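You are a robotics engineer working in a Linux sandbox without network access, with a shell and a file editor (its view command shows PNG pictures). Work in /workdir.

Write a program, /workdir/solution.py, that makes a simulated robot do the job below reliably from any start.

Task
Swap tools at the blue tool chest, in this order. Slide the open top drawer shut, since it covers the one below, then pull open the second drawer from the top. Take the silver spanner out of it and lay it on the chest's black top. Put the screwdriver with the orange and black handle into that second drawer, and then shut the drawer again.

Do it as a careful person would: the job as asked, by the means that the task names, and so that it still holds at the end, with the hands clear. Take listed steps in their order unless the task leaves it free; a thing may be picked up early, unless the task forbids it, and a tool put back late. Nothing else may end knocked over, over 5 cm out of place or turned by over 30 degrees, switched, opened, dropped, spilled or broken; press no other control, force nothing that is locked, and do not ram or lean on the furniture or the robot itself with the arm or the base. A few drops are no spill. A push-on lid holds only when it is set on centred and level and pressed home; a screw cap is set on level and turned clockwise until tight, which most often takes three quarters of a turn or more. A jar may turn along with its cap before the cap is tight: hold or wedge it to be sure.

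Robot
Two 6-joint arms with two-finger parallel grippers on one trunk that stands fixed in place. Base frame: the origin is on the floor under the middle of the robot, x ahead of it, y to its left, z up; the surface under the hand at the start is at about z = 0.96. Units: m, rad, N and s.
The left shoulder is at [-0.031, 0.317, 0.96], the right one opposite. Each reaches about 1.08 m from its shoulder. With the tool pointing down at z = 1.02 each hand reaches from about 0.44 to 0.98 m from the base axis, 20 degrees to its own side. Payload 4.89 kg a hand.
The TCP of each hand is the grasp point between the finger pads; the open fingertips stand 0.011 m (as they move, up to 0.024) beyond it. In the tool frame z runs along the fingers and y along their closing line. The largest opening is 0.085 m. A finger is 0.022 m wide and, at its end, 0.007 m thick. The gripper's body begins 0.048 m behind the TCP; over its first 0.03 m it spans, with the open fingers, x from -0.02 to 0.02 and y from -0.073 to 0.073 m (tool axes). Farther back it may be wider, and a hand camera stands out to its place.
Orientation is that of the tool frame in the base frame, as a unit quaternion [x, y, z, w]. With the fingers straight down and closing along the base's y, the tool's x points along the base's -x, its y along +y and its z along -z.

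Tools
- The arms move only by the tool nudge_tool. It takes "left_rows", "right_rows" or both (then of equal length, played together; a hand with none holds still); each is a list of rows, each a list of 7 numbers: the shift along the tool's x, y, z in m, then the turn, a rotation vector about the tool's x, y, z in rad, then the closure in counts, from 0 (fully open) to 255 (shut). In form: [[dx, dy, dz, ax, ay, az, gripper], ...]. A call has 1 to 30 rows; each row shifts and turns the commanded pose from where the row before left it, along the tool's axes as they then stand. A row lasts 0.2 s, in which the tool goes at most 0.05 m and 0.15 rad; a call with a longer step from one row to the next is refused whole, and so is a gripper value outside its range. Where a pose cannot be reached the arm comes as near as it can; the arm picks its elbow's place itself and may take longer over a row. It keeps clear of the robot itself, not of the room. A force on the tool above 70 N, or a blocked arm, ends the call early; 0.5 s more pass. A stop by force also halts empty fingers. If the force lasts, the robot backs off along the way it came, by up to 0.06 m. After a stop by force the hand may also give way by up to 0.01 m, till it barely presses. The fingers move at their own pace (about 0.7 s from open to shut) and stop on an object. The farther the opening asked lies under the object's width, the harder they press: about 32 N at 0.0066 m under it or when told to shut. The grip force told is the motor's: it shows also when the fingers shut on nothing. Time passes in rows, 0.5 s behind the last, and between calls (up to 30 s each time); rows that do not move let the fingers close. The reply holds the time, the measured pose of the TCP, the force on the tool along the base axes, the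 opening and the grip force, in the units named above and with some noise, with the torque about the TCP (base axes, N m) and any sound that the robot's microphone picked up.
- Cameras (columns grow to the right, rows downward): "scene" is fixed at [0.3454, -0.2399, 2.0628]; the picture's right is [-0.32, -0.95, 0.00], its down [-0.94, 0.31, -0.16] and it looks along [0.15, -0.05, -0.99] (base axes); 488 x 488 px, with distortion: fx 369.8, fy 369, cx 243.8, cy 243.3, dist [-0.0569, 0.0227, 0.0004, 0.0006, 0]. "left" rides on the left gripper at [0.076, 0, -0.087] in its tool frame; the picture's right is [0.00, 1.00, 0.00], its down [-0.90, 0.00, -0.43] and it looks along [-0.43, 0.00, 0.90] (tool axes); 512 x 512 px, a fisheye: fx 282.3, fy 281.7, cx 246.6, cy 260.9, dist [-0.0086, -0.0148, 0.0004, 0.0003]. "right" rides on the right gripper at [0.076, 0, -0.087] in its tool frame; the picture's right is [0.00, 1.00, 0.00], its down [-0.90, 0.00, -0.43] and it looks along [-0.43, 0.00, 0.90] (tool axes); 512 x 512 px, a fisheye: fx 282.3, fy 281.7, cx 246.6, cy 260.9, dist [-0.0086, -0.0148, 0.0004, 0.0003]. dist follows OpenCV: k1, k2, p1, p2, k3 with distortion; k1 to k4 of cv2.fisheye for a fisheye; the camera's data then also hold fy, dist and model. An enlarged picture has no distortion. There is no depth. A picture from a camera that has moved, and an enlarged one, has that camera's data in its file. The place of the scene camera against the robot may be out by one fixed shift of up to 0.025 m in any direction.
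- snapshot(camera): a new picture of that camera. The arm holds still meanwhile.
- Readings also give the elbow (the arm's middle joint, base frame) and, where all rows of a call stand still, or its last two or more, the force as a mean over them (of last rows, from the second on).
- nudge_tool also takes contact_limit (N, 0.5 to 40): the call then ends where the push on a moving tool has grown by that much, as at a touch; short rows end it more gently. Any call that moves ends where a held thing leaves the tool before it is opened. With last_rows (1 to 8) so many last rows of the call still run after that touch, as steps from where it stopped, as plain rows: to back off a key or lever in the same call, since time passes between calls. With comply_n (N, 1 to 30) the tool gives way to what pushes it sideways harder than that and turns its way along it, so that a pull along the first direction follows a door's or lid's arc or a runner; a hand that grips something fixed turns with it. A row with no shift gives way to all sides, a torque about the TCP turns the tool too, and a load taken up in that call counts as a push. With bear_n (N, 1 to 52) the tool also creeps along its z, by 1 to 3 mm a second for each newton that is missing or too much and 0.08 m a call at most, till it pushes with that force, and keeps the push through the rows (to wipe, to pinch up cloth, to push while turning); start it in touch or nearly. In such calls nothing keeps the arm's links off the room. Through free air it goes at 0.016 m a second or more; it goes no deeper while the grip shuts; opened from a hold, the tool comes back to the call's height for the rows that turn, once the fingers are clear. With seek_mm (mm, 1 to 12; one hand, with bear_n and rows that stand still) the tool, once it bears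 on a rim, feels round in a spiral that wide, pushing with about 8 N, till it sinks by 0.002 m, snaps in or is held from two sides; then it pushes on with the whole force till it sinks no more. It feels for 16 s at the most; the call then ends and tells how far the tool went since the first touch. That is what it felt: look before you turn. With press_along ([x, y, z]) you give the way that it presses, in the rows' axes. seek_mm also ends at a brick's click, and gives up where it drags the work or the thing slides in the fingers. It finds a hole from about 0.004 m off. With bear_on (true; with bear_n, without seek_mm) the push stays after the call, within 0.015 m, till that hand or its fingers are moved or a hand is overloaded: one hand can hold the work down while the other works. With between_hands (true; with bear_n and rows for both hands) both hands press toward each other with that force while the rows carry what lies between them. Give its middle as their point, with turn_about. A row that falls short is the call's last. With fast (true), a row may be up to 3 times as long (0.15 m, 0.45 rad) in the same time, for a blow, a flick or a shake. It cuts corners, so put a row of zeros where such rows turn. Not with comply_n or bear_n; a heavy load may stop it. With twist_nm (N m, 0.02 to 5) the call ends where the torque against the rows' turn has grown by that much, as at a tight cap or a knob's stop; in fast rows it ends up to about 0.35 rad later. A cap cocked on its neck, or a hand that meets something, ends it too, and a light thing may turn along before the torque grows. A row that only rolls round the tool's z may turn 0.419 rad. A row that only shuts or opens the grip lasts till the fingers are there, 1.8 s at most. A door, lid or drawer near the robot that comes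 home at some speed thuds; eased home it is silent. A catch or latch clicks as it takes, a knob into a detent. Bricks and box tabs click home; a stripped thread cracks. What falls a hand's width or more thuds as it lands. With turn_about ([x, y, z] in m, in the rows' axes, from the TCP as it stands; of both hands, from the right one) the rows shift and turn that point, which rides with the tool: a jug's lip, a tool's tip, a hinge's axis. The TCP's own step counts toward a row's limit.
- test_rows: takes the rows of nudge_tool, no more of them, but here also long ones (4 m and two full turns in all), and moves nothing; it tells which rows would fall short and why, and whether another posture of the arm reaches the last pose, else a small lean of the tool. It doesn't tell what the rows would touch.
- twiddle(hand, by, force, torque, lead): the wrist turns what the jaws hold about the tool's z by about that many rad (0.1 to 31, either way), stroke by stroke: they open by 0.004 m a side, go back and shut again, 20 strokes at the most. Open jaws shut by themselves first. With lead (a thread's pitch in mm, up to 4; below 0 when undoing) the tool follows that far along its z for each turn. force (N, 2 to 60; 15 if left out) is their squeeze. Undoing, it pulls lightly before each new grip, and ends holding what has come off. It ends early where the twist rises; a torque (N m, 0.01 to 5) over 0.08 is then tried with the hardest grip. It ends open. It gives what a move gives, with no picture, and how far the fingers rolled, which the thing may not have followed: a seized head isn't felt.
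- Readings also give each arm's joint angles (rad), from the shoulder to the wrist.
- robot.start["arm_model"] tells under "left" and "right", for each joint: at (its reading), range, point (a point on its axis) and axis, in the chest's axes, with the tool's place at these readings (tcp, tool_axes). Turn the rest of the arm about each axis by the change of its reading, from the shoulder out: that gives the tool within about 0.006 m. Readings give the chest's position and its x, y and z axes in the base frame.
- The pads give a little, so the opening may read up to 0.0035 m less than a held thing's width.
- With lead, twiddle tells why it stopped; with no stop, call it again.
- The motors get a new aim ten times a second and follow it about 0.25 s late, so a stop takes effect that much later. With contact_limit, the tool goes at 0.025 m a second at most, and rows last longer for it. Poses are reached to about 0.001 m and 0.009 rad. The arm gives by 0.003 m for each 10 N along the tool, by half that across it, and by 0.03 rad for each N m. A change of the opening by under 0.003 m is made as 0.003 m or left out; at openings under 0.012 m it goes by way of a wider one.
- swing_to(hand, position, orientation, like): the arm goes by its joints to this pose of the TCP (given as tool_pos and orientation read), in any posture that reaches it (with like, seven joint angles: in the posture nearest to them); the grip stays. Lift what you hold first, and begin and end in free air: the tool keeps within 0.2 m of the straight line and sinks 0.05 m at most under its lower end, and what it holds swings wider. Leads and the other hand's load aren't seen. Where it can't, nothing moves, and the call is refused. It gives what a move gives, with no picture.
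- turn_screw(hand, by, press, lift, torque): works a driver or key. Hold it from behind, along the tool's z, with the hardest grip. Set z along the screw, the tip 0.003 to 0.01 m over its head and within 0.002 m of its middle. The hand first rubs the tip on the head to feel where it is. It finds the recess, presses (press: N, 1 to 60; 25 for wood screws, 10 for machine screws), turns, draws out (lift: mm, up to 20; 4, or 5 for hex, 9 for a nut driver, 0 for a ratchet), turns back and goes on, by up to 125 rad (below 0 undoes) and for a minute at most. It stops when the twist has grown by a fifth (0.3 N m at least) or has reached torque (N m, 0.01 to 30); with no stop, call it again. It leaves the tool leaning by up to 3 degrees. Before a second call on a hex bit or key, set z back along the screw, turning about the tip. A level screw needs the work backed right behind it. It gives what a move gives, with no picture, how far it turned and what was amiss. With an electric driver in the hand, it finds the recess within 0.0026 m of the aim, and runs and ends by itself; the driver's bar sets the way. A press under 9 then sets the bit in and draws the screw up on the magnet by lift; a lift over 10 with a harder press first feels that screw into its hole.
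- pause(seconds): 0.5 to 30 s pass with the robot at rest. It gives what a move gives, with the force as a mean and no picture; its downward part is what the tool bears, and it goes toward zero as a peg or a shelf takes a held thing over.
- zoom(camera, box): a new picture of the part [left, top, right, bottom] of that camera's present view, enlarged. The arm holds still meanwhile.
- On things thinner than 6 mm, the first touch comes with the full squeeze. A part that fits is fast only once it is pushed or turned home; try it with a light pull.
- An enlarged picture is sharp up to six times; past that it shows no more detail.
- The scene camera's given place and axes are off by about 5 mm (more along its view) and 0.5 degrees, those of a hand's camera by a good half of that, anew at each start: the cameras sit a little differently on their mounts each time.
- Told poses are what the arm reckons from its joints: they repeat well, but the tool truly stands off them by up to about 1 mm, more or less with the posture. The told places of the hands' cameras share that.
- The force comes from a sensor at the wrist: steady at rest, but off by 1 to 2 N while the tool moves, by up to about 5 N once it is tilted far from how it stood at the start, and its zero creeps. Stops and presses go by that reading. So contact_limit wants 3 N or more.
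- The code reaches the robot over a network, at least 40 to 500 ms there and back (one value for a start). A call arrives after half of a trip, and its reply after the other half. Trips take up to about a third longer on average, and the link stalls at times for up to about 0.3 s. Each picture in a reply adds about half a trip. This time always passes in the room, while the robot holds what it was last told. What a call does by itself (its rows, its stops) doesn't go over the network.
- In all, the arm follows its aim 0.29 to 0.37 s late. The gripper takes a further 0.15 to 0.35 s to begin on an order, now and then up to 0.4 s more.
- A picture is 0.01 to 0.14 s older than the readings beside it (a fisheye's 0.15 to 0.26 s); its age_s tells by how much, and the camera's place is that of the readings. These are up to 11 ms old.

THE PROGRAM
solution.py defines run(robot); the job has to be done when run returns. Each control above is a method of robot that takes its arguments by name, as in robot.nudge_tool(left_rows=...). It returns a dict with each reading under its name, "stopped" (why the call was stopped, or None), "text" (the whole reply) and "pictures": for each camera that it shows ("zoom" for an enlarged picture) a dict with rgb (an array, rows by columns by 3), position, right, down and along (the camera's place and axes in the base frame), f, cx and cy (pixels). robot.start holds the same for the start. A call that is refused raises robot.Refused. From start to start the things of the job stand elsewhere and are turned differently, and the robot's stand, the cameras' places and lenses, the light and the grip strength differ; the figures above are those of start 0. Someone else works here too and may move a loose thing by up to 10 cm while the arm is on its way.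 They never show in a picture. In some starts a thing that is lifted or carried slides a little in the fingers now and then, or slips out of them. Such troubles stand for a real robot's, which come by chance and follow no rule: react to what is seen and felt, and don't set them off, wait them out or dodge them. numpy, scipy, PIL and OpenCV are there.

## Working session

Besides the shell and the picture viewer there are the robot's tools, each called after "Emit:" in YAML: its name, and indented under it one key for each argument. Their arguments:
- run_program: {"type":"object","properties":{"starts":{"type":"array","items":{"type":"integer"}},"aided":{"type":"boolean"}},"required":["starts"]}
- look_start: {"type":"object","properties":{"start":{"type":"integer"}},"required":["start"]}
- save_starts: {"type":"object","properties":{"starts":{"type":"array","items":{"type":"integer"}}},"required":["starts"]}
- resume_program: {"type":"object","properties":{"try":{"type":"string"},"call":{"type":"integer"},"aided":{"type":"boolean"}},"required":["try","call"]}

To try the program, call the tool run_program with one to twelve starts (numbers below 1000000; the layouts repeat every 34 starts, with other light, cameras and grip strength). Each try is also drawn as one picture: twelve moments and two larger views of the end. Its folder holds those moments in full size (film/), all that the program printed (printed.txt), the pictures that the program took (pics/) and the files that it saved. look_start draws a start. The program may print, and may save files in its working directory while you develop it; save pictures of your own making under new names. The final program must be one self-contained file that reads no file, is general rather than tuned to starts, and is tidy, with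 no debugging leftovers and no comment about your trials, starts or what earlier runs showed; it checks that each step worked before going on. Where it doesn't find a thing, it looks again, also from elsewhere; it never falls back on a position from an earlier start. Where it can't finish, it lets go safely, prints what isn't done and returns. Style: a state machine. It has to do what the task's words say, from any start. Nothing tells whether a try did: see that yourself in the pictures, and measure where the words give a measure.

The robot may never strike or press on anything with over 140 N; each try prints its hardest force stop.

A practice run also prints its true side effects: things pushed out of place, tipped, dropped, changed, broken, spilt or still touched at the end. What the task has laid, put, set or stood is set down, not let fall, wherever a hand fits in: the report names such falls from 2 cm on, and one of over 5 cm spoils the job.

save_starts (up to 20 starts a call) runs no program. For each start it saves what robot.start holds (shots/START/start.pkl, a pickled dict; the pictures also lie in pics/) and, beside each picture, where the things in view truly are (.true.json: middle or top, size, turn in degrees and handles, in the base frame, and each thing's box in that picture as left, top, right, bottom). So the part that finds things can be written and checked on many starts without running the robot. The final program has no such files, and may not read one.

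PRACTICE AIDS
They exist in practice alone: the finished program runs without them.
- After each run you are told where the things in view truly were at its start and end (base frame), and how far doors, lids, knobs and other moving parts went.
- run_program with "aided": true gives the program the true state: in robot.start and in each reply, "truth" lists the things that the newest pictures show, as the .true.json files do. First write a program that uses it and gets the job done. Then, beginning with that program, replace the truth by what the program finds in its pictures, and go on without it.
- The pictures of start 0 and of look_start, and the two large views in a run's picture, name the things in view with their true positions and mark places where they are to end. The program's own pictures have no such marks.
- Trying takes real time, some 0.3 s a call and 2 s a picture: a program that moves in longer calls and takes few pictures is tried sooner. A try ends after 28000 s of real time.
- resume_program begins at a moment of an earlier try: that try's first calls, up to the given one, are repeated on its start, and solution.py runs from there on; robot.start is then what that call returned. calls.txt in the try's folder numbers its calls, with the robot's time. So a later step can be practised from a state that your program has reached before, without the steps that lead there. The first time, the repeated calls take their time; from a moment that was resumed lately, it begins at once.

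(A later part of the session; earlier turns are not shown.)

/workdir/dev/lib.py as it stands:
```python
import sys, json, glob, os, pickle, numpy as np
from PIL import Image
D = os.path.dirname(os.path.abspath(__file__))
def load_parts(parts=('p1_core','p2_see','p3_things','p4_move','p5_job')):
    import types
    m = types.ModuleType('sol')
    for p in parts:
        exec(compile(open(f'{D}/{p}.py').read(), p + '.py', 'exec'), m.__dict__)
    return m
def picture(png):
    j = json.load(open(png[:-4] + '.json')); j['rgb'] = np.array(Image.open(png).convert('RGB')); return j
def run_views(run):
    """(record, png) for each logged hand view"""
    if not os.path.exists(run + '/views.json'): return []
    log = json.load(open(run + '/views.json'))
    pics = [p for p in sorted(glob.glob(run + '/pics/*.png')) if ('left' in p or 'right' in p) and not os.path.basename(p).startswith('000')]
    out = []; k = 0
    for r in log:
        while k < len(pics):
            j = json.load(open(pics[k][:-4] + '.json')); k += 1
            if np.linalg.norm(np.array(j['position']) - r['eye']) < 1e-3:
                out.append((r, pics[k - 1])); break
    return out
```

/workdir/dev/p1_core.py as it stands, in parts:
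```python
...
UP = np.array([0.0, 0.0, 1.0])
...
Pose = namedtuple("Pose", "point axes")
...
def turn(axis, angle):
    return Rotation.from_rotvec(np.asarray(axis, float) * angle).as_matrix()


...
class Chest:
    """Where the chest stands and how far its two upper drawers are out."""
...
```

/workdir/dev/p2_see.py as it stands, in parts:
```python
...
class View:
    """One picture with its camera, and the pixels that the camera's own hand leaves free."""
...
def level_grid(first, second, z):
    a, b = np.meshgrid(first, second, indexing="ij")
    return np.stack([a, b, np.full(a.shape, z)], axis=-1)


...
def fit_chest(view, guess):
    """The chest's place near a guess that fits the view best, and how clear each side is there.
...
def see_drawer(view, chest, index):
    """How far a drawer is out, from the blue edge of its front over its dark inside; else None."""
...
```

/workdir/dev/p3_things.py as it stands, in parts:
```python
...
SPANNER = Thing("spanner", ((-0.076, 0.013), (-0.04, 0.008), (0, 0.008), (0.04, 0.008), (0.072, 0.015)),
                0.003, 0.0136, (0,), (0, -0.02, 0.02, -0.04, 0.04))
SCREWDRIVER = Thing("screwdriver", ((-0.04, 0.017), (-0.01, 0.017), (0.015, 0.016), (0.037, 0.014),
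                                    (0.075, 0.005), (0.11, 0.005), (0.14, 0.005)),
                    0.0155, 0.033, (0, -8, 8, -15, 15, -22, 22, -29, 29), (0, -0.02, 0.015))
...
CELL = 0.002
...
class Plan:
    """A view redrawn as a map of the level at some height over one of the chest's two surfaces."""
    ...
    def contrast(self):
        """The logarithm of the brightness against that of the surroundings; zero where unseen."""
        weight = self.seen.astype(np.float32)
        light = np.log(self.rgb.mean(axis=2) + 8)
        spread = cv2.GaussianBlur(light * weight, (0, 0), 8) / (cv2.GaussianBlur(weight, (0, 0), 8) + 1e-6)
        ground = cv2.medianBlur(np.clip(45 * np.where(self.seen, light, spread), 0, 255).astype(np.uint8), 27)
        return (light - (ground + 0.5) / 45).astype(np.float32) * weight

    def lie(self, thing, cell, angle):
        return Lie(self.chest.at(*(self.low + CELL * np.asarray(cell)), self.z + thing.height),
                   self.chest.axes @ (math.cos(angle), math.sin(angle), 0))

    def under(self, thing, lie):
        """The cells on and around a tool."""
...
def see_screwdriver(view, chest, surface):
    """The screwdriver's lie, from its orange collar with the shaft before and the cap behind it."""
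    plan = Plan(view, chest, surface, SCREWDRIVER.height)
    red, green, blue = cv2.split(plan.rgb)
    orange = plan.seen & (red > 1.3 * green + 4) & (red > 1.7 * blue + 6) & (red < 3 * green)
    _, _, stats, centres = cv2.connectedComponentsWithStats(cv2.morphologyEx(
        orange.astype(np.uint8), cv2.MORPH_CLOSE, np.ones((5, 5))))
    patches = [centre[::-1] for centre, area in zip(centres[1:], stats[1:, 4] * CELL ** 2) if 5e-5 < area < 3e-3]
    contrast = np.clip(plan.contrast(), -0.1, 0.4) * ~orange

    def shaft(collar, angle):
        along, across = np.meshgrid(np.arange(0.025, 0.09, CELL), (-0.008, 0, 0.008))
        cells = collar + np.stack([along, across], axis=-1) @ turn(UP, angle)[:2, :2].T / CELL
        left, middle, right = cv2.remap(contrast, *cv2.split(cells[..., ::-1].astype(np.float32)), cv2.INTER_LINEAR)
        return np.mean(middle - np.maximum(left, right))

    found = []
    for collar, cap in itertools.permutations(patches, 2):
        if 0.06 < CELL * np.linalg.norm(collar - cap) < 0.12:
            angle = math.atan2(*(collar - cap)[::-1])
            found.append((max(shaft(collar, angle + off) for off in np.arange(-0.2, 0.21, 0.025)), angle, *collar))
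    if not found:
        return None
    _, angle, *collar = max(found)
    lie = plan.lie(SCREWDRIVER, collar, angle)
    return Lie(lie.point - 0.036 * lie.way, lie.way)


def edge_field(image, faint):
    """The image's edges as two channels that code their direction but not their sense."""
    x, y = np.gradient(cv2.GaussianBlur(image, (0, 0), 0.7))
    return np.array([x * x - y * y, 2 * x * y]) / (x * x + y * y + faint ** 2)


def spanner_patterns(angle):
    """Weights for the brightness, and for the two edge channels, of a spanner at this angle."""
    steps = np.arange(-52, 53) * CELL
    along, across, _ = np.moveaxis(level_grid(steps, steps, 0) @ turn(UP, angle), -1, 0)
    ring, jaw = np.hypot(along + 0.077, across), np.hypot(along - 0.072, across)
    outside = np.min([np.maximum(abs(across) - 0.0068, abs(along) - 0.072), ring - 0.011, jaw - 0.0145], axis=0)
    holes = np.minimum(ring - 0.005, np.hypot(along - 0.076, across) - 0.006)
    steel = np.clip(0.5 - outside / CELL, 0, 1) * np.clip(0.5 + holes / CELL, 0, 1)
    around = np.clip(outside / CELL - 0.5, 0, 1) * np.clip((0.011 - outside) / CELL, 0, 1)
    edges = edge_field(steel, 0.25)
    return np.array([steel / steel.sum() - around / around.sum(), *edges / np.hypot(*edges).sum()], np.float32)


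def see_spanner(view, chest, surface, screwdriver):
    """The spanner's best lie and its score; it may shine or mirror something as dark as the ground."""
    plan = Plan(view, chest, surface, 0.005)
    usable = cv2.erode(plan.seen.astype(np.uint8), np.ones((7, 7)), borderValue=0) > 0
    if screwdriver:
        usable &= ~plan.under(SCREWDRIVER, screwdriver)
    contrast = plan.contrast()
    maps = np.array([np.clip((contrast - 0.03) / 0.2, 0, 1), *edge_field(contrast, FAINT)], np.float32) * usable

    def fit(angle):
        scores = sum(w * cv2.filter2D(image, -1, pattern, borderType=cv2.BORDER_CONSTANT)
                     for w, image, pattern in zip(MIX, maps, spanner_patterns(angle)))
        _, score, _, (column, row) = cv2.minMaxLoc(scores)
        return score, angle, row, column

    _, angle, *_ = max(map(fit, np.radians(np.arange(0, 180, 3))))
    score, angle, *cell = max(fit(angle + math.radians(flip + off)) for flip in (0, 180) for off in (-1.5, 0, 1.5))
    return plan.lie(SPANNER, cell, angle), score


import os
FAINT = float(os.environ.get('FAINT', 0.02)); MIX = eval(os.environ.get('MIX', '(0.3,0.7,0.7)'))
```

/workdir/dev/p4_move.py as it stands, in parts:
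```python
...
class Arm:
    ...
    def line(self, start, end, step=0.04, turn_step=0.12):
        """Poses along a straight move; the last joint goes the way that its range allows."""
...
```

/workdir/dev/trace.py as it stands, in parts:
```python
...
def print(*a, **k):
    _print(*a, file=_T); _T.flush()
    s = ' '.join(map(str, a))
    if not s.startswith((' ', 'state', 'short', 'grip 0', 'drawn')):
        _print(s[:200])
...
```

View /tmp/s.png

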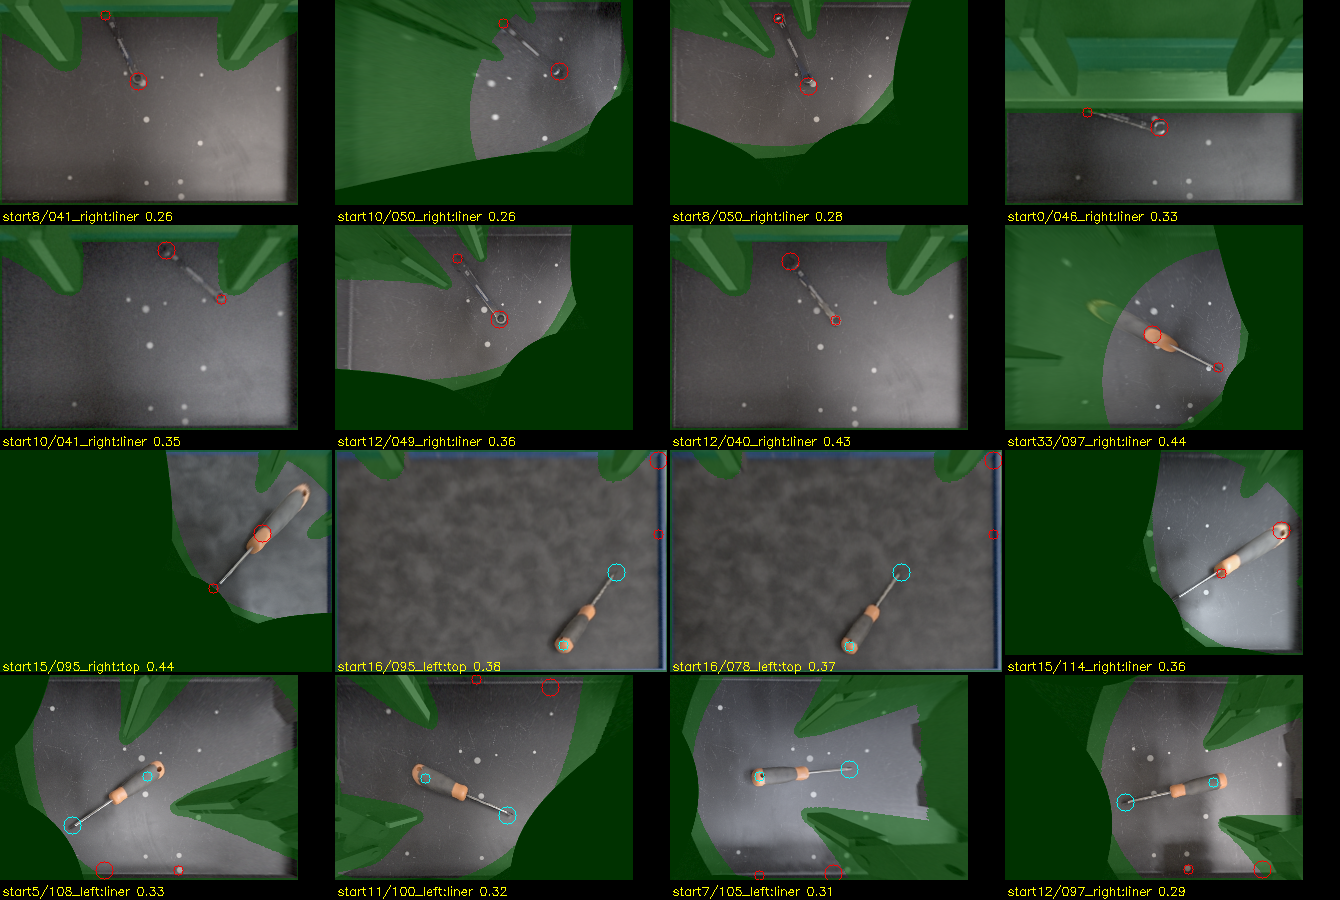

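```bash
cd /workdir/dev; python3 - <<'EOF'
s=open('p3_things.py').read()
a=s.index('def spanner_patterns')
s=s[:a]+'''def spanner_patterns(angle):
    """A spanner at this angle as weights: body against ground, its two long sides' edges, its line."""
    steps = np.arange(-52, 53) * CELL
    along, across, _ = np.moveaxis(level_grid(steps, steps, 0) @ turn(UP, angle), -1, 0)
    ring, jaw = np.hypot(along + 0.077, across), np.hypot(along - 0.072, across)
    outside = np.min([np.maximum(abs(across) - 0.0068, abs(along) - 0.072), ring - 0.011, jaw - 0.0145], axis=0)
    holes = np.minimum(ring - 0.005, np.hypot(along - 0.076, across) - 0.006)
    steel = np.clip(0.5 - outside / CELL, 0, 1) * np.clip(0.5 + holes / CELL, 0, 1)
    around = np.clip(outside / CELL - 0.5, 0, 1) * np.clip((0.011 - outside) / CELL, 0, 1)
    edges = edge_field(steel, 0.25)
    sides = [2 * edges * half / np.hypot(*edges).sum() for half in (across < 0, across > 0)]
    return steel / steel.sum() - around / around.sum(), sides


def see_spanner(view, chest, surface, screwdriver):
    """The spanner's best lie and its score; it may shine or mirror something as dark as the ground."""
    plan = Plan(view, chest, surface, 0.005)
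    usable = cv2.erode(plan.seen.astype(np.uint8), np.ones((5, 5)), borderValue=0) > 0
    if screwdriver:
        usable &= ~plan.under(SCREWDRIVER, screwdriver)
    contrast = plan.contrast()
    marks = np.clip((np.maximum(contrast, -DARK * contrast) - 0.04) / 0.15, 0, 1) * usable
    edges = edge_field(contrast, FAINT) * usable

    def matched(image, pattern):
        return cv2.filter2D(image.astype(np.float32), -1, pattern.astype(np.float32), borderType=cv2.BORDER_CONSTANT)

    def fit(angle):
        body, sides = spanner_patterns(angle)
        outline = np.minimum(*(sum(map(matched, edges, side)) for side in sides))
        _, score, _, (column, row) = cv2.minMaxLoc(MIX * matched(marks, body) + (1 - MIX) * outline)
        return score, angle, row, column

    _, angle, *_ = max(map(fit, np.radians(np.arange(0, 180, 3))))
    score, angle, *cell = max(fit(angle + math.radians(flip + off)) for flip in (0, 180) for off in (-1.5, 0, 1.5))
    return plan.lie(SPANNER, cell, angle), score


import os
FAINT = float(os.environ.get('FAINT', 0.02)); MIX = float(os.environ.get('MIX', 0.4)); DARK = float(os.environ.get('DARK', 0.7))
'''
s=s.replace("0.06 < CELL * np.linalg.norm(collar - cap) < 0.12","0.06 < CELL * np.linalg.norm(collar - cap) < 0.135")
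open('p3_things.py','w').write(s)
EOF
export OMP_NUM_THREADS=1; for m in "0.02 0.4 0.7" "0.012 0.4 0.7" "0.02 0.6 1.0" "0.035 0.4 0.7"; do set -- $m; echo "== $m"; FAINT=$1 MIX=$2 DARK=$3 python3 t_things.py | sed -n '/^spanner/,$p' | sed 's/010_start//; s/pics.//' | tr '\n' ';' | cut -c1-900; echo; done
```

```text
== 0.02 0.4 0.7
spanner 171 good 105 err p50/p95/max [[3.0, 2.0, 1.0], [9.0, 6.0, 2.0], [16.0, 8.0, 7.0]]; lowest good [(0.31, 0.75), (0.32, 0.75), (0.34, 0.85), (0.37, 1.0), (0.38, 1.0), (0.4, 0.7), (0.42, 0.8), (0.45, 0.7), (0.47, 1.0), (0.48, 1.0), (0.48, 0.75), (0.54, 0.85), (0.55, 0.8), (0.57, 1.0)];  bad 16/095_left.png top 0.6 0 None;  bad 16/078_left.png top 0.59 0 None;  bad 17/080_left.png top 0.58 0.8 [-11, 0, -9];  bad 009_start33/097_right.png liner 0.44 0 None;  bad 009_start15/114_right.png liner 0.39 0 None;  bad 009_start4/079_right.png top 0.38 0.45 [5, -14, 8];  bad 009_start11/100_left.png liner 0.36 0 None;  bad 009_start15/118_right.png liner 0.36 0 None;  bad 8/050_right.png liner 0.34 1.0 [-20, 1, -2];  bad 008_start1/106_left.png liner 0.34 0 None;  bad 7/105_left.png liner 0.33 0 None;  bad 009_start33/101_right.png liner 0.32 0 None;  missed 8/050_right.png liner 0.34 1.0 [-20

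== 0.012 0.4 0.7
spanner 171 good 105 err p50/p95/max [[3.0, 2.0, 1.0], [8.8, 6.0, 2.0], [16.0, 8.0, 5.0]]; lowest good [(0.32, 0.75), (0.34, 0.75), (0.34, 0.85), (0.39, 1.0), (0.39, 1.0), (0.4, 0.7), (0.43, 0.8), (0.46, 0.7), (0.48, 1.0), (0.48, 1.0), (0.48, 0.75), (0.54, 0.85), (0.56, 0.8), (0.58, 1.0)];  bad 16/095_left.png top 0.6 0 None;  bad 16/078_left.png top 0.59 0 None;  bad 17/080_left.png top 0.59 0.8 [-11, 0, -9];  bad 009_start33/097_right.png liner 0.46 0 None;  bad 009_start15/114_right.png liner 0.41 0 None;  bad 009_start11/100_left.png liner 0.37 0 None;  bad 009_start15/118_right.png liner 0.37 0 None;  bad 008_start1/106_left.png liner 0.36 0 None;  bad 8/050_right.png liner 0.36 1.0 [-20, 1, -2];  bad 7/105_left.png liner 0.34 0 None;  bad 009_start33/101_right.png liner 0.34 0 None;  bad 009_start4/136_right.png liner 0.33 0 None;  missed 8/050_right.png liner 0.36 1.0 [-20, 1, -2]

== 0.02 0.6 1.0
spanner 171 good 103 err p50/p95/max [[3.0, 2.0, 1.0], [8.0, 6.0, 2.0], [14.0, 8.0, 8.0]]; lowest good [(0.35, 0.75), (0.37, 1.0), (0.37, 0.75), (0.39, 1.0), (0.4, 0.7), (0.4, 1.0), (0.45, 0.8), (0.45, 1.0), (0.45, 0.75), (0.47, 1.0), (0.47, 1.0), (0.47, 0.85), (0.5, 1.0), (0.5, 1.0)];  bad 16/078_left.png top 0.65 0 None;  bad 16/095_left.png top 0.65 0 None;  bad 17/080_left.png top 0.53 0.8 [-11, 0, -9];  bad 009_start4/096_right.png top 0.5 0.8 [2, -10, 5];  bad 009_start15/118_right.png liner 0.45 0 None;  bad 009_start6/110_right.png liner 0.44 0 None;  bad 8/041_right.png liner 0.43 0.85 [-353, -209, -26];  bad 008_start1/106_left.png liner 0.43 0 None;  bad 009_start11/100_left.png liner 0.42 0 None;  bad 009_start11/104_left.png liner 0.42 0 None;  bad 5/113_left.png liner 0.41 0 None;  bad 009_start33/077_right.png top 0.41 0.7 [-15, 148, 9];

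== 0.035 0.4 0.7
spanner 171 good 105 err p50/p95/max [[3.0, 2.0, 1.0], [8.8, 6.0, 2.0], [16.0, 8.0, 3.0]]; lowest good [(0.29, 0.75), (0.3, 0.75), (0.32, 0.85), (0.35, 1.0), (0.36, 1.0), (0.39, 0.7), (0.42, 0.8), (0.44, 0.7), (0.45, 1.0), (0.46, 1.0), (0.46, 0.75), (0.53, 0.8), (0.54, 0.85), (0.55, 1.0)];  bad 16/095_left.png top 0.59 0 None;  bad 16/078_left.png top 0.59 0 None;  bad 17/080_left.png top 0.55 0.8 [-11, 0, -9];  bad 009_start33/097_right.png liner 0.42 0 None;  bad 009_start4/079_right.png top 0.36 0.45 [5, -14, 8];  bad 009_start15/114_right.png liner 0.35 0 None;  bad 009_start11/100_left.png liner 0.34 0 None;  bad 009_start15/118_right.png liner 0.33 0 None;  bad 7/105_left.png liner 0.32 0 None;  bad 8/050_right.png liner 0.32 1.0 [-20, 1, -2];  bad 008_start1/106_left.png liner 0.31 0 None;  bad 5/108_left.png liner 0.31 0 None;  missed 8/050_right.png liner 0.32 1.0 [-20, 1, -2] 0
```

```bash
cd /workdir/dev; python3 - <<'EOF'
s=open('p3_things.py').read()
s=s.replace('''        return (light - (ground + 0.5) / 45).astype(np.float32) * weight
''','''        contrast = (light - (ground + 0.5) / 45).astype(np.float32)
        for lines, seen in ((contrast, self.seen), (contrast.T, self.seen.T)):
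            for border in range(-12, 12):
                if seen[border].any():
                    lines[border] -= np.median(lines[border][seen[border]])
        return contrast * weight
''').replace('''"""The logarithm of the brightness against that of the surroundings; zero where unseen."""''','''"""Log brightness against the surroundings, without the streaks along the borders; zero where unseen."""''')
open('p3_things.py','w').write(s)
EOF
export OMP_NUM_THREADS=1; for m in "0.025 0.35 0.5" "0.025 0.35 0" "0.025 0.5 0.5"; do set -- $m; echo "== $m"; FAINT=$1 MIX=$2 DARK=$3 python3 t_things.py | sed -n '/^spanner/,$p' | sed 's/010_start//; s/pics.//; s/.png//; s/  bad//' | tr '\n' ';' | cut -c1-900; echo; done
```

```text
== 0.025 0.35 0.5
spanner 171 good 105 err p50/p95/max [[3.0, 2.0, 1.0], [8.8, 6.0, 2.0], [16.0, 8.0, 3.0]]; lowest good [(0.28, 0.75), (0.3, 0.75), (0.31, 0.85), (0.36, 1.0), (0.36, 1.0), (0.41, 0.7), (0.42, 0.8), (0.45, 1.0), (0.46, 0.7), (0.47, 1.0), (0.48, 0.75), (0.56, 0.8), (0.57, 1.0), (0.58, 0.85)]; 17/080_left top 0.58 0.8 [-11, 0, -9]; 009_start33/097_right liner 0.43 0 None; 009_start4/079_right top 0.38 0.45 [5, -14, 8]; 16/078_left top 0.37 0 None; 009_start15/114_right liner 0.36 0 None; 16/095_left top 0.35 0 None; 8/050_right liner 0.32 1.0 [-20, 1, -2]; 009_start6/110_right liner 0.26 0 None; 009_start3/081_left top 0.25 0.45 [35, 0, -15]; 009_start2/127_left liner 0.24 0 None; 8/117_left top 0.23 0.35 [4, 19, -19]; 17/099_left liner 0.23 0 None;  missed 8/050_right liner 0.32 1.0 [-20, 1, -2] 0.23;

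== 0.025 0.35 0
spanner 171 good 107 err p50/p95/max [[3.0, 2.0, 1.0], [9.0, 6.0, 2.7], [14.0, 7.0, 4.0]]; lowest good [(0.24, 0.75), (0.25, 0.85), (0.25, 1.0), (0.28, 0.75), (0.33, 1.0), (0.33, 1.0), (0.42, 0.8), (0.42, 1.0), (0.45, 0.7), (0.48, 1.0), (0.54, 0.7), (0.54, 1.0), (0.58, 1.0), (0.58, 0.75)]; 009_start15/114_right liner 0.42 0 None; 009_start33/097_right liner 0.41 0 None; 009_start4/079_right top 0.38 0.45 [4, -12, 6]; 16/078_left top 0.3 0 None; 16/095_left top 0.29 0 None; 009_start3/081_left top 0.29 0.45 [38, -2, -12]; 009_start2/127_left liner 0.26 0 None; 8/117_left top 0.23 0.35 [4, 19, -19]; 009_start6/110_right liner 0.23 0 None; 009_start3/097_left top 0.22 0.3 [3, 13, -12]; 12/097_right liner 0.21 0 None; 009_start15/095_right top 0.21 0 None;

== 0.025 0.5 0.5
spanner 171 good 105 err p50/p95/max [[3.0, 2.0, 1.0], [8.0, 6.0, 2.0], [14.0, 8.0, 8.0]]; lowest good [(0.29, 0.75), (0.32, 0.75), (0.33, 0.85), (0.35, 1.0), (0.39, 1.0), (0.41, 0.7), (0.45, 0.8), (0.45, 0.7), (0.46, 0.75), (0.47, 1.0), (0.49, 1.0), (0.56, 0.85), (0.57, 0.8), (0.57, 1.0)]; 17/080_left top 0.57 0.8 [-11, 0, -9]; 009_start33/097_right liner 0.44 0 None; 009_start4/079_right top 0.39 0.45 [5, -14, 8]; 16/078_left top 0.36 0 None; 009_start15/114_right liner 0.36 0 None; 16/095_left top 0.34 0 None; 8/050_right liner 0.32 1.0 [-20, 1, -2]; 009_start3/081_left top 0.27 0.45 [7, 7, -12]; 009_start6/110_right liner 0.27 0 None; 009_start2/127_left liner 0.26 0 None; 13/137_left liner 0.24 0 None; 8/117_left top 0.23 0.35 [4, 19, -19];  missed 8/050_right liner 0.32 1.0 [-20, 1, -2] 0.23;
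```

```bash
cd /workdir/dev; python3 - <<'EOF'
from lib import *
S=load_parts(('p1_core','p2_see'))
f=lambda x: '  -  ' if x is None else '%.3f'%x
for run in sorted(glob.glob('/workdir/runs/0*'))[5::2]:
    V=run_views(run); s=int(run.split('start')[1])
    if len(V)<4: continue
    c=S.Chest(*V[1][0]['chest'][:3])
    sc=S.View(picture(sorted(glob.glob(run+'/pics/*scene.png'))[-1])); c0,_=S.fit_chest(sc,c)
    out=['scene end',f(S.see_drawer(sc,c0,0)),f(S.see_drawer(sc,c0,1))]
    for x,p in V[1:]:
        if x['opening']>0.08 and x['point'][2]>1.055 and not x['held']:
            v=S.View(picture(p),S.Pose(np.array(x['point']),np.array(x['axes'])),0.085)
            out.append('| z%.2f %s %s'%(x['point'][2],f(S.see_drawer(v,c,0)),f(S.see_drawer(v,c,1))))
    print(s,' '.join(out[:7]))
EOF
```

```text
1 scene end   -     -   | z1.06 0.065 0.334 | z1.06 0.065 0.334 | z1.25   -     -   | z1.06 0.065 0.337
11 scene end   -     -   | z1.06 0.069 0.337 | z1.06 0.069 0.336 | z1.25   -     -   | z1.06 0.068 0.337
2 scene end   -     -   | z1.06 0.067 0.339 | z1.06 0.066 0.339 | z1.24   -     -   | z1.25   -     -  
33 scene end   -     -   | z1.06 0.070 0.338 | z1.06 0.070 0.338 | z1.25   -     -   | z1.06 0.069 0.338
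6 scene end 0.164 0.139 | z1.06 0.298 0.331 | z1.06 0.066 0.331 | z1.24   -     -   | z1.06 0.066 0.331
12 scene end   -     -   | z1.06 0.071 0.340 | z1.06 0.071 0.340 | z1.25   -     -   | z1.06 0.072 0.340
14 scene end 0.121 0.108 | z1.06 0.069 0.338 | z1.06 0.069 0.338 | z1.24   -     -   | z1.25   -     -  
17 scene end   -     -   | z1.06 0.063 0.331 | z1.06 0.065 0.331 | z1.25   -     -   | z1.06 0.068 0.342
19 scene end 0.180 0.151 | z1.06 0.070 0.344 | z1.06 0.070 0.344 | z1.25   -     -   | z1.06 0.070 0.344
7 scene end   -     -   | z1.06 0.071 0.339 | z1.06 0.071 0.339 | z1.24   -     -   | z1.06 0.069 0.341
9 scene end 0.182 0.152 | z1.06 0.070 0.335 | z1.06 0.070 0.335 | z1.25   -     -   | z1.06 0.065 0.341
```

```bash
cd /workdir/dev; wc -l *.py; cat p1_core.py
```

```text
   26 aid.py
   57 base.py
   15 e1.py
   21 e2.py
   27 e3.py
   36 kin.py
   23 lib.py
   17 ortho.py
  238 p1_core.py
  131 p2_see.py
  138 p3_things.py
  228 p4_move.py
  366 p5_job.py
   25 reach.py
   32 rim.py
    9 sheet.py
   14 t_chest.py
   13 t_fit.py
   45 t_things.py
   24 trace.py
   34 tri.py
   21 v_things.py
 1540 total
"""Swap the spanner and the screwdriver at the blue tool chest.

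A state machine (class Job) shuts the top drawer, opens the second one, moves the
spanner to the top and the screwdriver into the drawer, and shuts the drawer again.
Things are found in the pictures, heights and stops are felt with the wrist sensor,
and every move is first checked against a model of the arm and of the chest.
"""
import heapq
import itertools
import math
from collections import namedtuple

import cv2
import numpy as np
from scipy.optimize import minimize
from scipy.spatial.transform import Rotation

UP = np.array([0.0, 0.0, 1.0])

# The build of the chest, in its own frame: u runs out of its front, v along its
# width, z up from the floor; the origin lies under the middle of the top.
TOP_Z = 0.96
RIM_Z = 0.972
RIM_INNER = (0.222, 0.332)
BODY = (0.230, 0.340)
PANEL_U = (0.213, 0.227)        # back and face of a shut drawer's front panel
PANEL_V = 0.313
PULL_U = 0.261                  # face of a shut drawer's pull
PULL_V = 0.292
PULL_HEIGHT = 0.0235
PULL_Z = (0.917, 0.8235)        # middles of the top and of the second pull
PANEL_Z = (0.933, 0.8395)       # upper edges of their front panels
FLOOR_Z = 0.759                 # the second drawer's liner
WALL_Z = 0.822                  # upper edge of its side walls
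INSIDE_U = -0.196               # its back wall when it is shut
INSIDE_V = 0.298
TRAVEL = 0.375

# The robot's mounting plate and camera pole, as boxes in the base frame.
PLATE = ((-0.12, -0.55, 0.75), (0.16, 0.55, 0.80))
POLE = ((-0.11, -0.03, 0.80), (-0.05, 0.03, 2.0))
FULL_OPENING = 0.085
CAMERA = np.array([0.076, 0.0, -0.087])     # a hand camera in its tool frame

Pose = namedtuple("Pose", "point axes")
Surface = namedtuple("Surface", "z low high")   # its height and two corners (u, v)


class Trouble(Exception):
    """A step did not work out."""


# ---------------------------------------------------------------- geometry

def unit(vector):
    vector = np.asarray(vector, float)
    return vector / np.linalg.norm(vector)


def cross(a, b):
    return np.array([a[1] * b[2] - a[2] * b[1], a[2] * b[0] - a[0] * b[2], a[0] * b[1] - a[1] * b[0]])


def turn(axis, angle):
    return Rotation.from_rotvec(np.asarray(axis, float) * angle).as_matrix()


def turn_between(axes_a, axes_b):
    """Rotation vector, in the first axes, that leads to the second."""
    return Rotation.from_matrix(axes_a.T @ axes_b).as_rotvec()


def tool_axes(fingers, camera_side):
    """Tool orientation with z along `fingers` and x as near as can be to `camera_side`."""
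    z = unit(fingers)
    x = unit(camera_side - z * (z @ camera_side))
    return np.column_stack([x, cross(z, x), z])


def shifted(pose, shift):
    return Pose(pose.point + shift, pose.axes)


def box_distances(points, boxes):
    """Distance of each point from the nearest box; below zero inside one."""
    beyond = np.maximum(boxes[None, :, 0] - points[:, None], points[:, None] - boxes[None, :, 1])
    outside = np.linalg.norm(np.maximum(beyond, 0), axis=2)
    return (outside + np.minimum(beyond.max(axis=2), 0)).min(axis=1)


def sphere_chain(start, end, radius, count):
    return np.column_stack([np.linspace(start, end, count), np.full(count, radius)])


class Chest:
    """Where the chest stands and how far its two upper drawers are out."""

    def __init__(self, x, y, heading):
        self.origin = np.array([x, y, 0.0])
        self.heading = heading
        self.axes = turn(UP, heading)
        self.out, self.side = self.axes[:, 0], self.axes[:, 1]
        self.drawn = [0.0, 0.0]

    def at(self, u, v, z):
        return self.to_base(np.array([u, v, z], float))

    def to_base(self, points):
        return points @ self.axes.T + self.origin

    def to_local(self, points):
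        return (points - self.origin) @ self.axes

    @property
    def top(self):
        return Surface(TOP_Z, (-RIM_INNER[0], -RIM_INNER[1]), RIM_INNER)

    @property
    def liner(self):
        return Surface(FLOOR_Z, (INSIDE_U + self.drawn[1], -INSIDE_V), (PANEL_U[0] + self.drawn[1], INSIDE_V))

    def boxes(self, sunk=0.0):
        """The chest's parts as boxes; `sunk` lowers the two surfaces that things lie on."""
        (depth, width), (rim_u, rim_v) = BODY, RIM_INNER
        top, second = self.drawn
        parts = [((-depth, -width, PANEL_Z[1]), (depth, width, TOP_Z - sunk)),
                 ((-depth, -width, 0), (depth, width, FLOOR_Z - 0.015)),
                 ((-depth, -width, 0), (depth, -INSIDE_V, PANEL_Z[1])),
                 ((-depth, INSIDE_V, 0), (depth, width, PANEL_Z[1])),
                 ((-depth, -width, 0), (INSIDE_U + second, width, PANEL_Z[1])),
                 ((rim_u, -width, 0.9), (depth, width, RIM_Z)),
                 ((-depth, -width, 0.9), (-rim_u, width, RIM_Z)),
                 ((-depth, rim_v, 0.9), (depth, width, RIM_Z)),
                 ((-depth, -width, 0.9), (depth, -rim_v, RIM_Z)),
                 ((0, -PULL_V, 0), (PULL_U, PULL_V, FLOOR_Z - 0.015)),
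                 ((0, -PANEL_V, PANEL_Z[1]), (PANEL_U[1] + top, PANEL_V, PANEL_Z[0])),
                 ((0, -PANEL_V, 0.74), (PANEL_U[1] + second, PANEL_V, FLOOR_Z - sunk)),
                 ((PANEL_U[0] + second, -PANEL_V, 0.74), (PANEL_U[1] + second, PANEL_V, PANEL_Z[1])),
                 ((0, INSIDE_V, 0.74), (PANEL_U[1] + second, PANEL_V, WALL_Z)),
                 ((0, -PANEL_V, 0.74), (PANEL_U[1] + second, -INSIDE_V, WALL_Z))]
        for drawn, z in zip(self.drawn, PULL_Z):
            parts.append(((PANEL_U[1] + drawn, -PULL_V, z - PULL_HEIGHT / 2),
                          (PULL_U + drawn, PULL_V, z + PULL_HEIGHT / 2)))
        return np.array(parts, float)

    def free_travel(self):
        """How far the second drawer can come out and still stay clear of the robot's plate."""
        front = np.array([[PANEL_U[1], v, FLOOR_Z] for v in np.linspace(-PANEL_V, PANEL_V, 64)])
        for drawn in np.arange(0.0, TRAVEL - 0.02, 0.005):
            if box_distances(self.to_base(front) + drawn * self.out, np.array([PLATE])).min() < 0.015:
                break
        return drawn


# ---------------------------------------------------------------- the hand and the arm

def link_swing(opening):
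    """Angle of a finger's link from the tool's axis."""
    return math.asin((opening / 2 - 0.0057) / 0.0575)


def tip_reach(opening):
    """How far the fingertips stand beyond the TCP."""
    return 0.0575 * math.cos(link_swing(opening)) - 0.033


def finger_outline(opening):
    """A finger from its tip to its root, as (half width in x, y, z, radius) in the tool frame."""
    y, z = opening / 2, tip_reach(opening)
    crank = 0.579 - link_swing(opening)
    knuckle = np.array([y + 0.0245, z - 0.051])
    root = np.array([0.0306 + 0.0317 * math.cos(crank), -0.083 + 0.0317 * math.sin(crank)])
    return [(0.007, y + 0.004, z - 0.004, 0.004), (0.007, y + 0.004, z - 0.015, 0.005),
            (0.007, y + 0.007, z - 0.028, 0.007), (0.013, y + 0.008, z - 0.044, 0.007),
            (0.007, *knuckle, 0.007), (0.007, *(knuckle + root) / 2, 0.008), (0.007, *root, 0.009)]


def hand_spheres(opening):
    """Spheres (x, y, z, radius) in the tool frame that cover gripper, camera and flange."""
    fingers = [(a * x, b * y, z, radius)
               for x, y, z, radius in finger_outline(opening) for a in (-1, 1) for b in (-1, 1)]
    body = [(0, 0.015, -0.088, 0.031), (0, -0.015, -0.088, 0.031), (0, 0, -0.115, 0.04),
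            (0, 0, -0.15, 0.045), (0, 0, -0.195, 0.045), (-0.043, 0, -0.14, 0.02),
            (0.082, 0, -0.1, 0.026), (0.05, 0, -0.115, 0.018)]
    return np.array(fingers + body)


class ArmModel:
    """Kinematics of one arm in its elbow-up posture; the left arm mirrors the right."""

    def __init__(self, start, side):
        model = start["arm_model"][side]
        chest = np.array(start["chest position"])
        points = np.array(model["point"]) + chest
        axes = np.array(model["axis"])
        self.mirror = np.array([1.0, -1.0 if side == "left" else 1.0, 1.0])
        self.shoulder = points[0] * self.mirror
        self.upper = np.linalg.norm(cross(points[3] - points[1], axes[1]))
        self.fore = np.linalg.norm(cross(points[4] - points[3], axes[1]))
        self.offset = abs((points[5] - points[0]) @ axes[1])
        self.wrist = abs((points[6] - points[5]) @ axes[5])
        self.tool = abs((np.array(model["tcp"]) + chest - points[5]) @ axes[6])
        self.limits = np.delete(np.array(model["range"]), 2, axis=0)

    def solve(self, pose):
        """Joint angles and spheres along the links for a pose; None if it is out of reach."""
        x, z = pose.axes[:, 0] * self.mirror, pose.axes[:, 2] * self.mirror
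        centre = pose.point * self.mirror - self.tool * z
        dx, dy, height = centre - self.shoulder
        if math.hypot(dx, dy) < self.offset + 0.03:
            return None
        radius = math.sqrt(dx * dx + dy * dy - self.offset ** 2)
        pan = math.atan2(dy, dx) - math.atan2(self.offset, radius)
        ahead = np.array([math.cos(pan), math.sin(pan), 0.0])
        across = cross(UP, ahead)
        if abs(z @ across) > 0.97:
            return None
        link = unit(cross(z, across))
        far, high = radius - self.wrist * (link @ ahead), height - self.wrist * link[2]
        bend = (far * far + high * high - self.upper ** 2 - self.fore ** 2) / (2 * self.upper * self.fore)
        if abs(bend) > 1:
            return None
        bend = math.acos(bend)
        lift = math.atan2(far, high) - math.atan2(self.fore * math.sin(bend), self.upper + self.fore * math.cos(bend))
        joints = np.array([pan, lift, bend, lift + bend - math.atan2(-link[2], link @ ahead),
                           math.acos(z @ across), math.atan2(-x @ cross(z, link), -x @ link)])
        elbow = self.shoulder + self.upper * (math.sin(lift) * ahead + math.cos(lift) * UP)
        first = self.shoulder + far * ahead + high * UP
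        spheres = np.vstack([sphere_chain(elbow, first, 0.052, 7),
                             sphere_chain(elbow, elbow + self.offset * across, 0.075, 2),
                             sphere_chain(first, centre - self.wrist * link, 0.06, 3),
                             sphere_chain(centre - 0.5 * self.wrist * link, centre, 0.06, 2)])
        spheres[:, :3] *= self.mirror
        return joints, spheres

    def margin(self, joints):
        """Angle left to the nearest joint limit, or to the stretched elbow."""
        return min((joints - self.limits[:, 0]).min(), (self.limits[:, 1] - joints).min(), joints[2] - 0.15)
```

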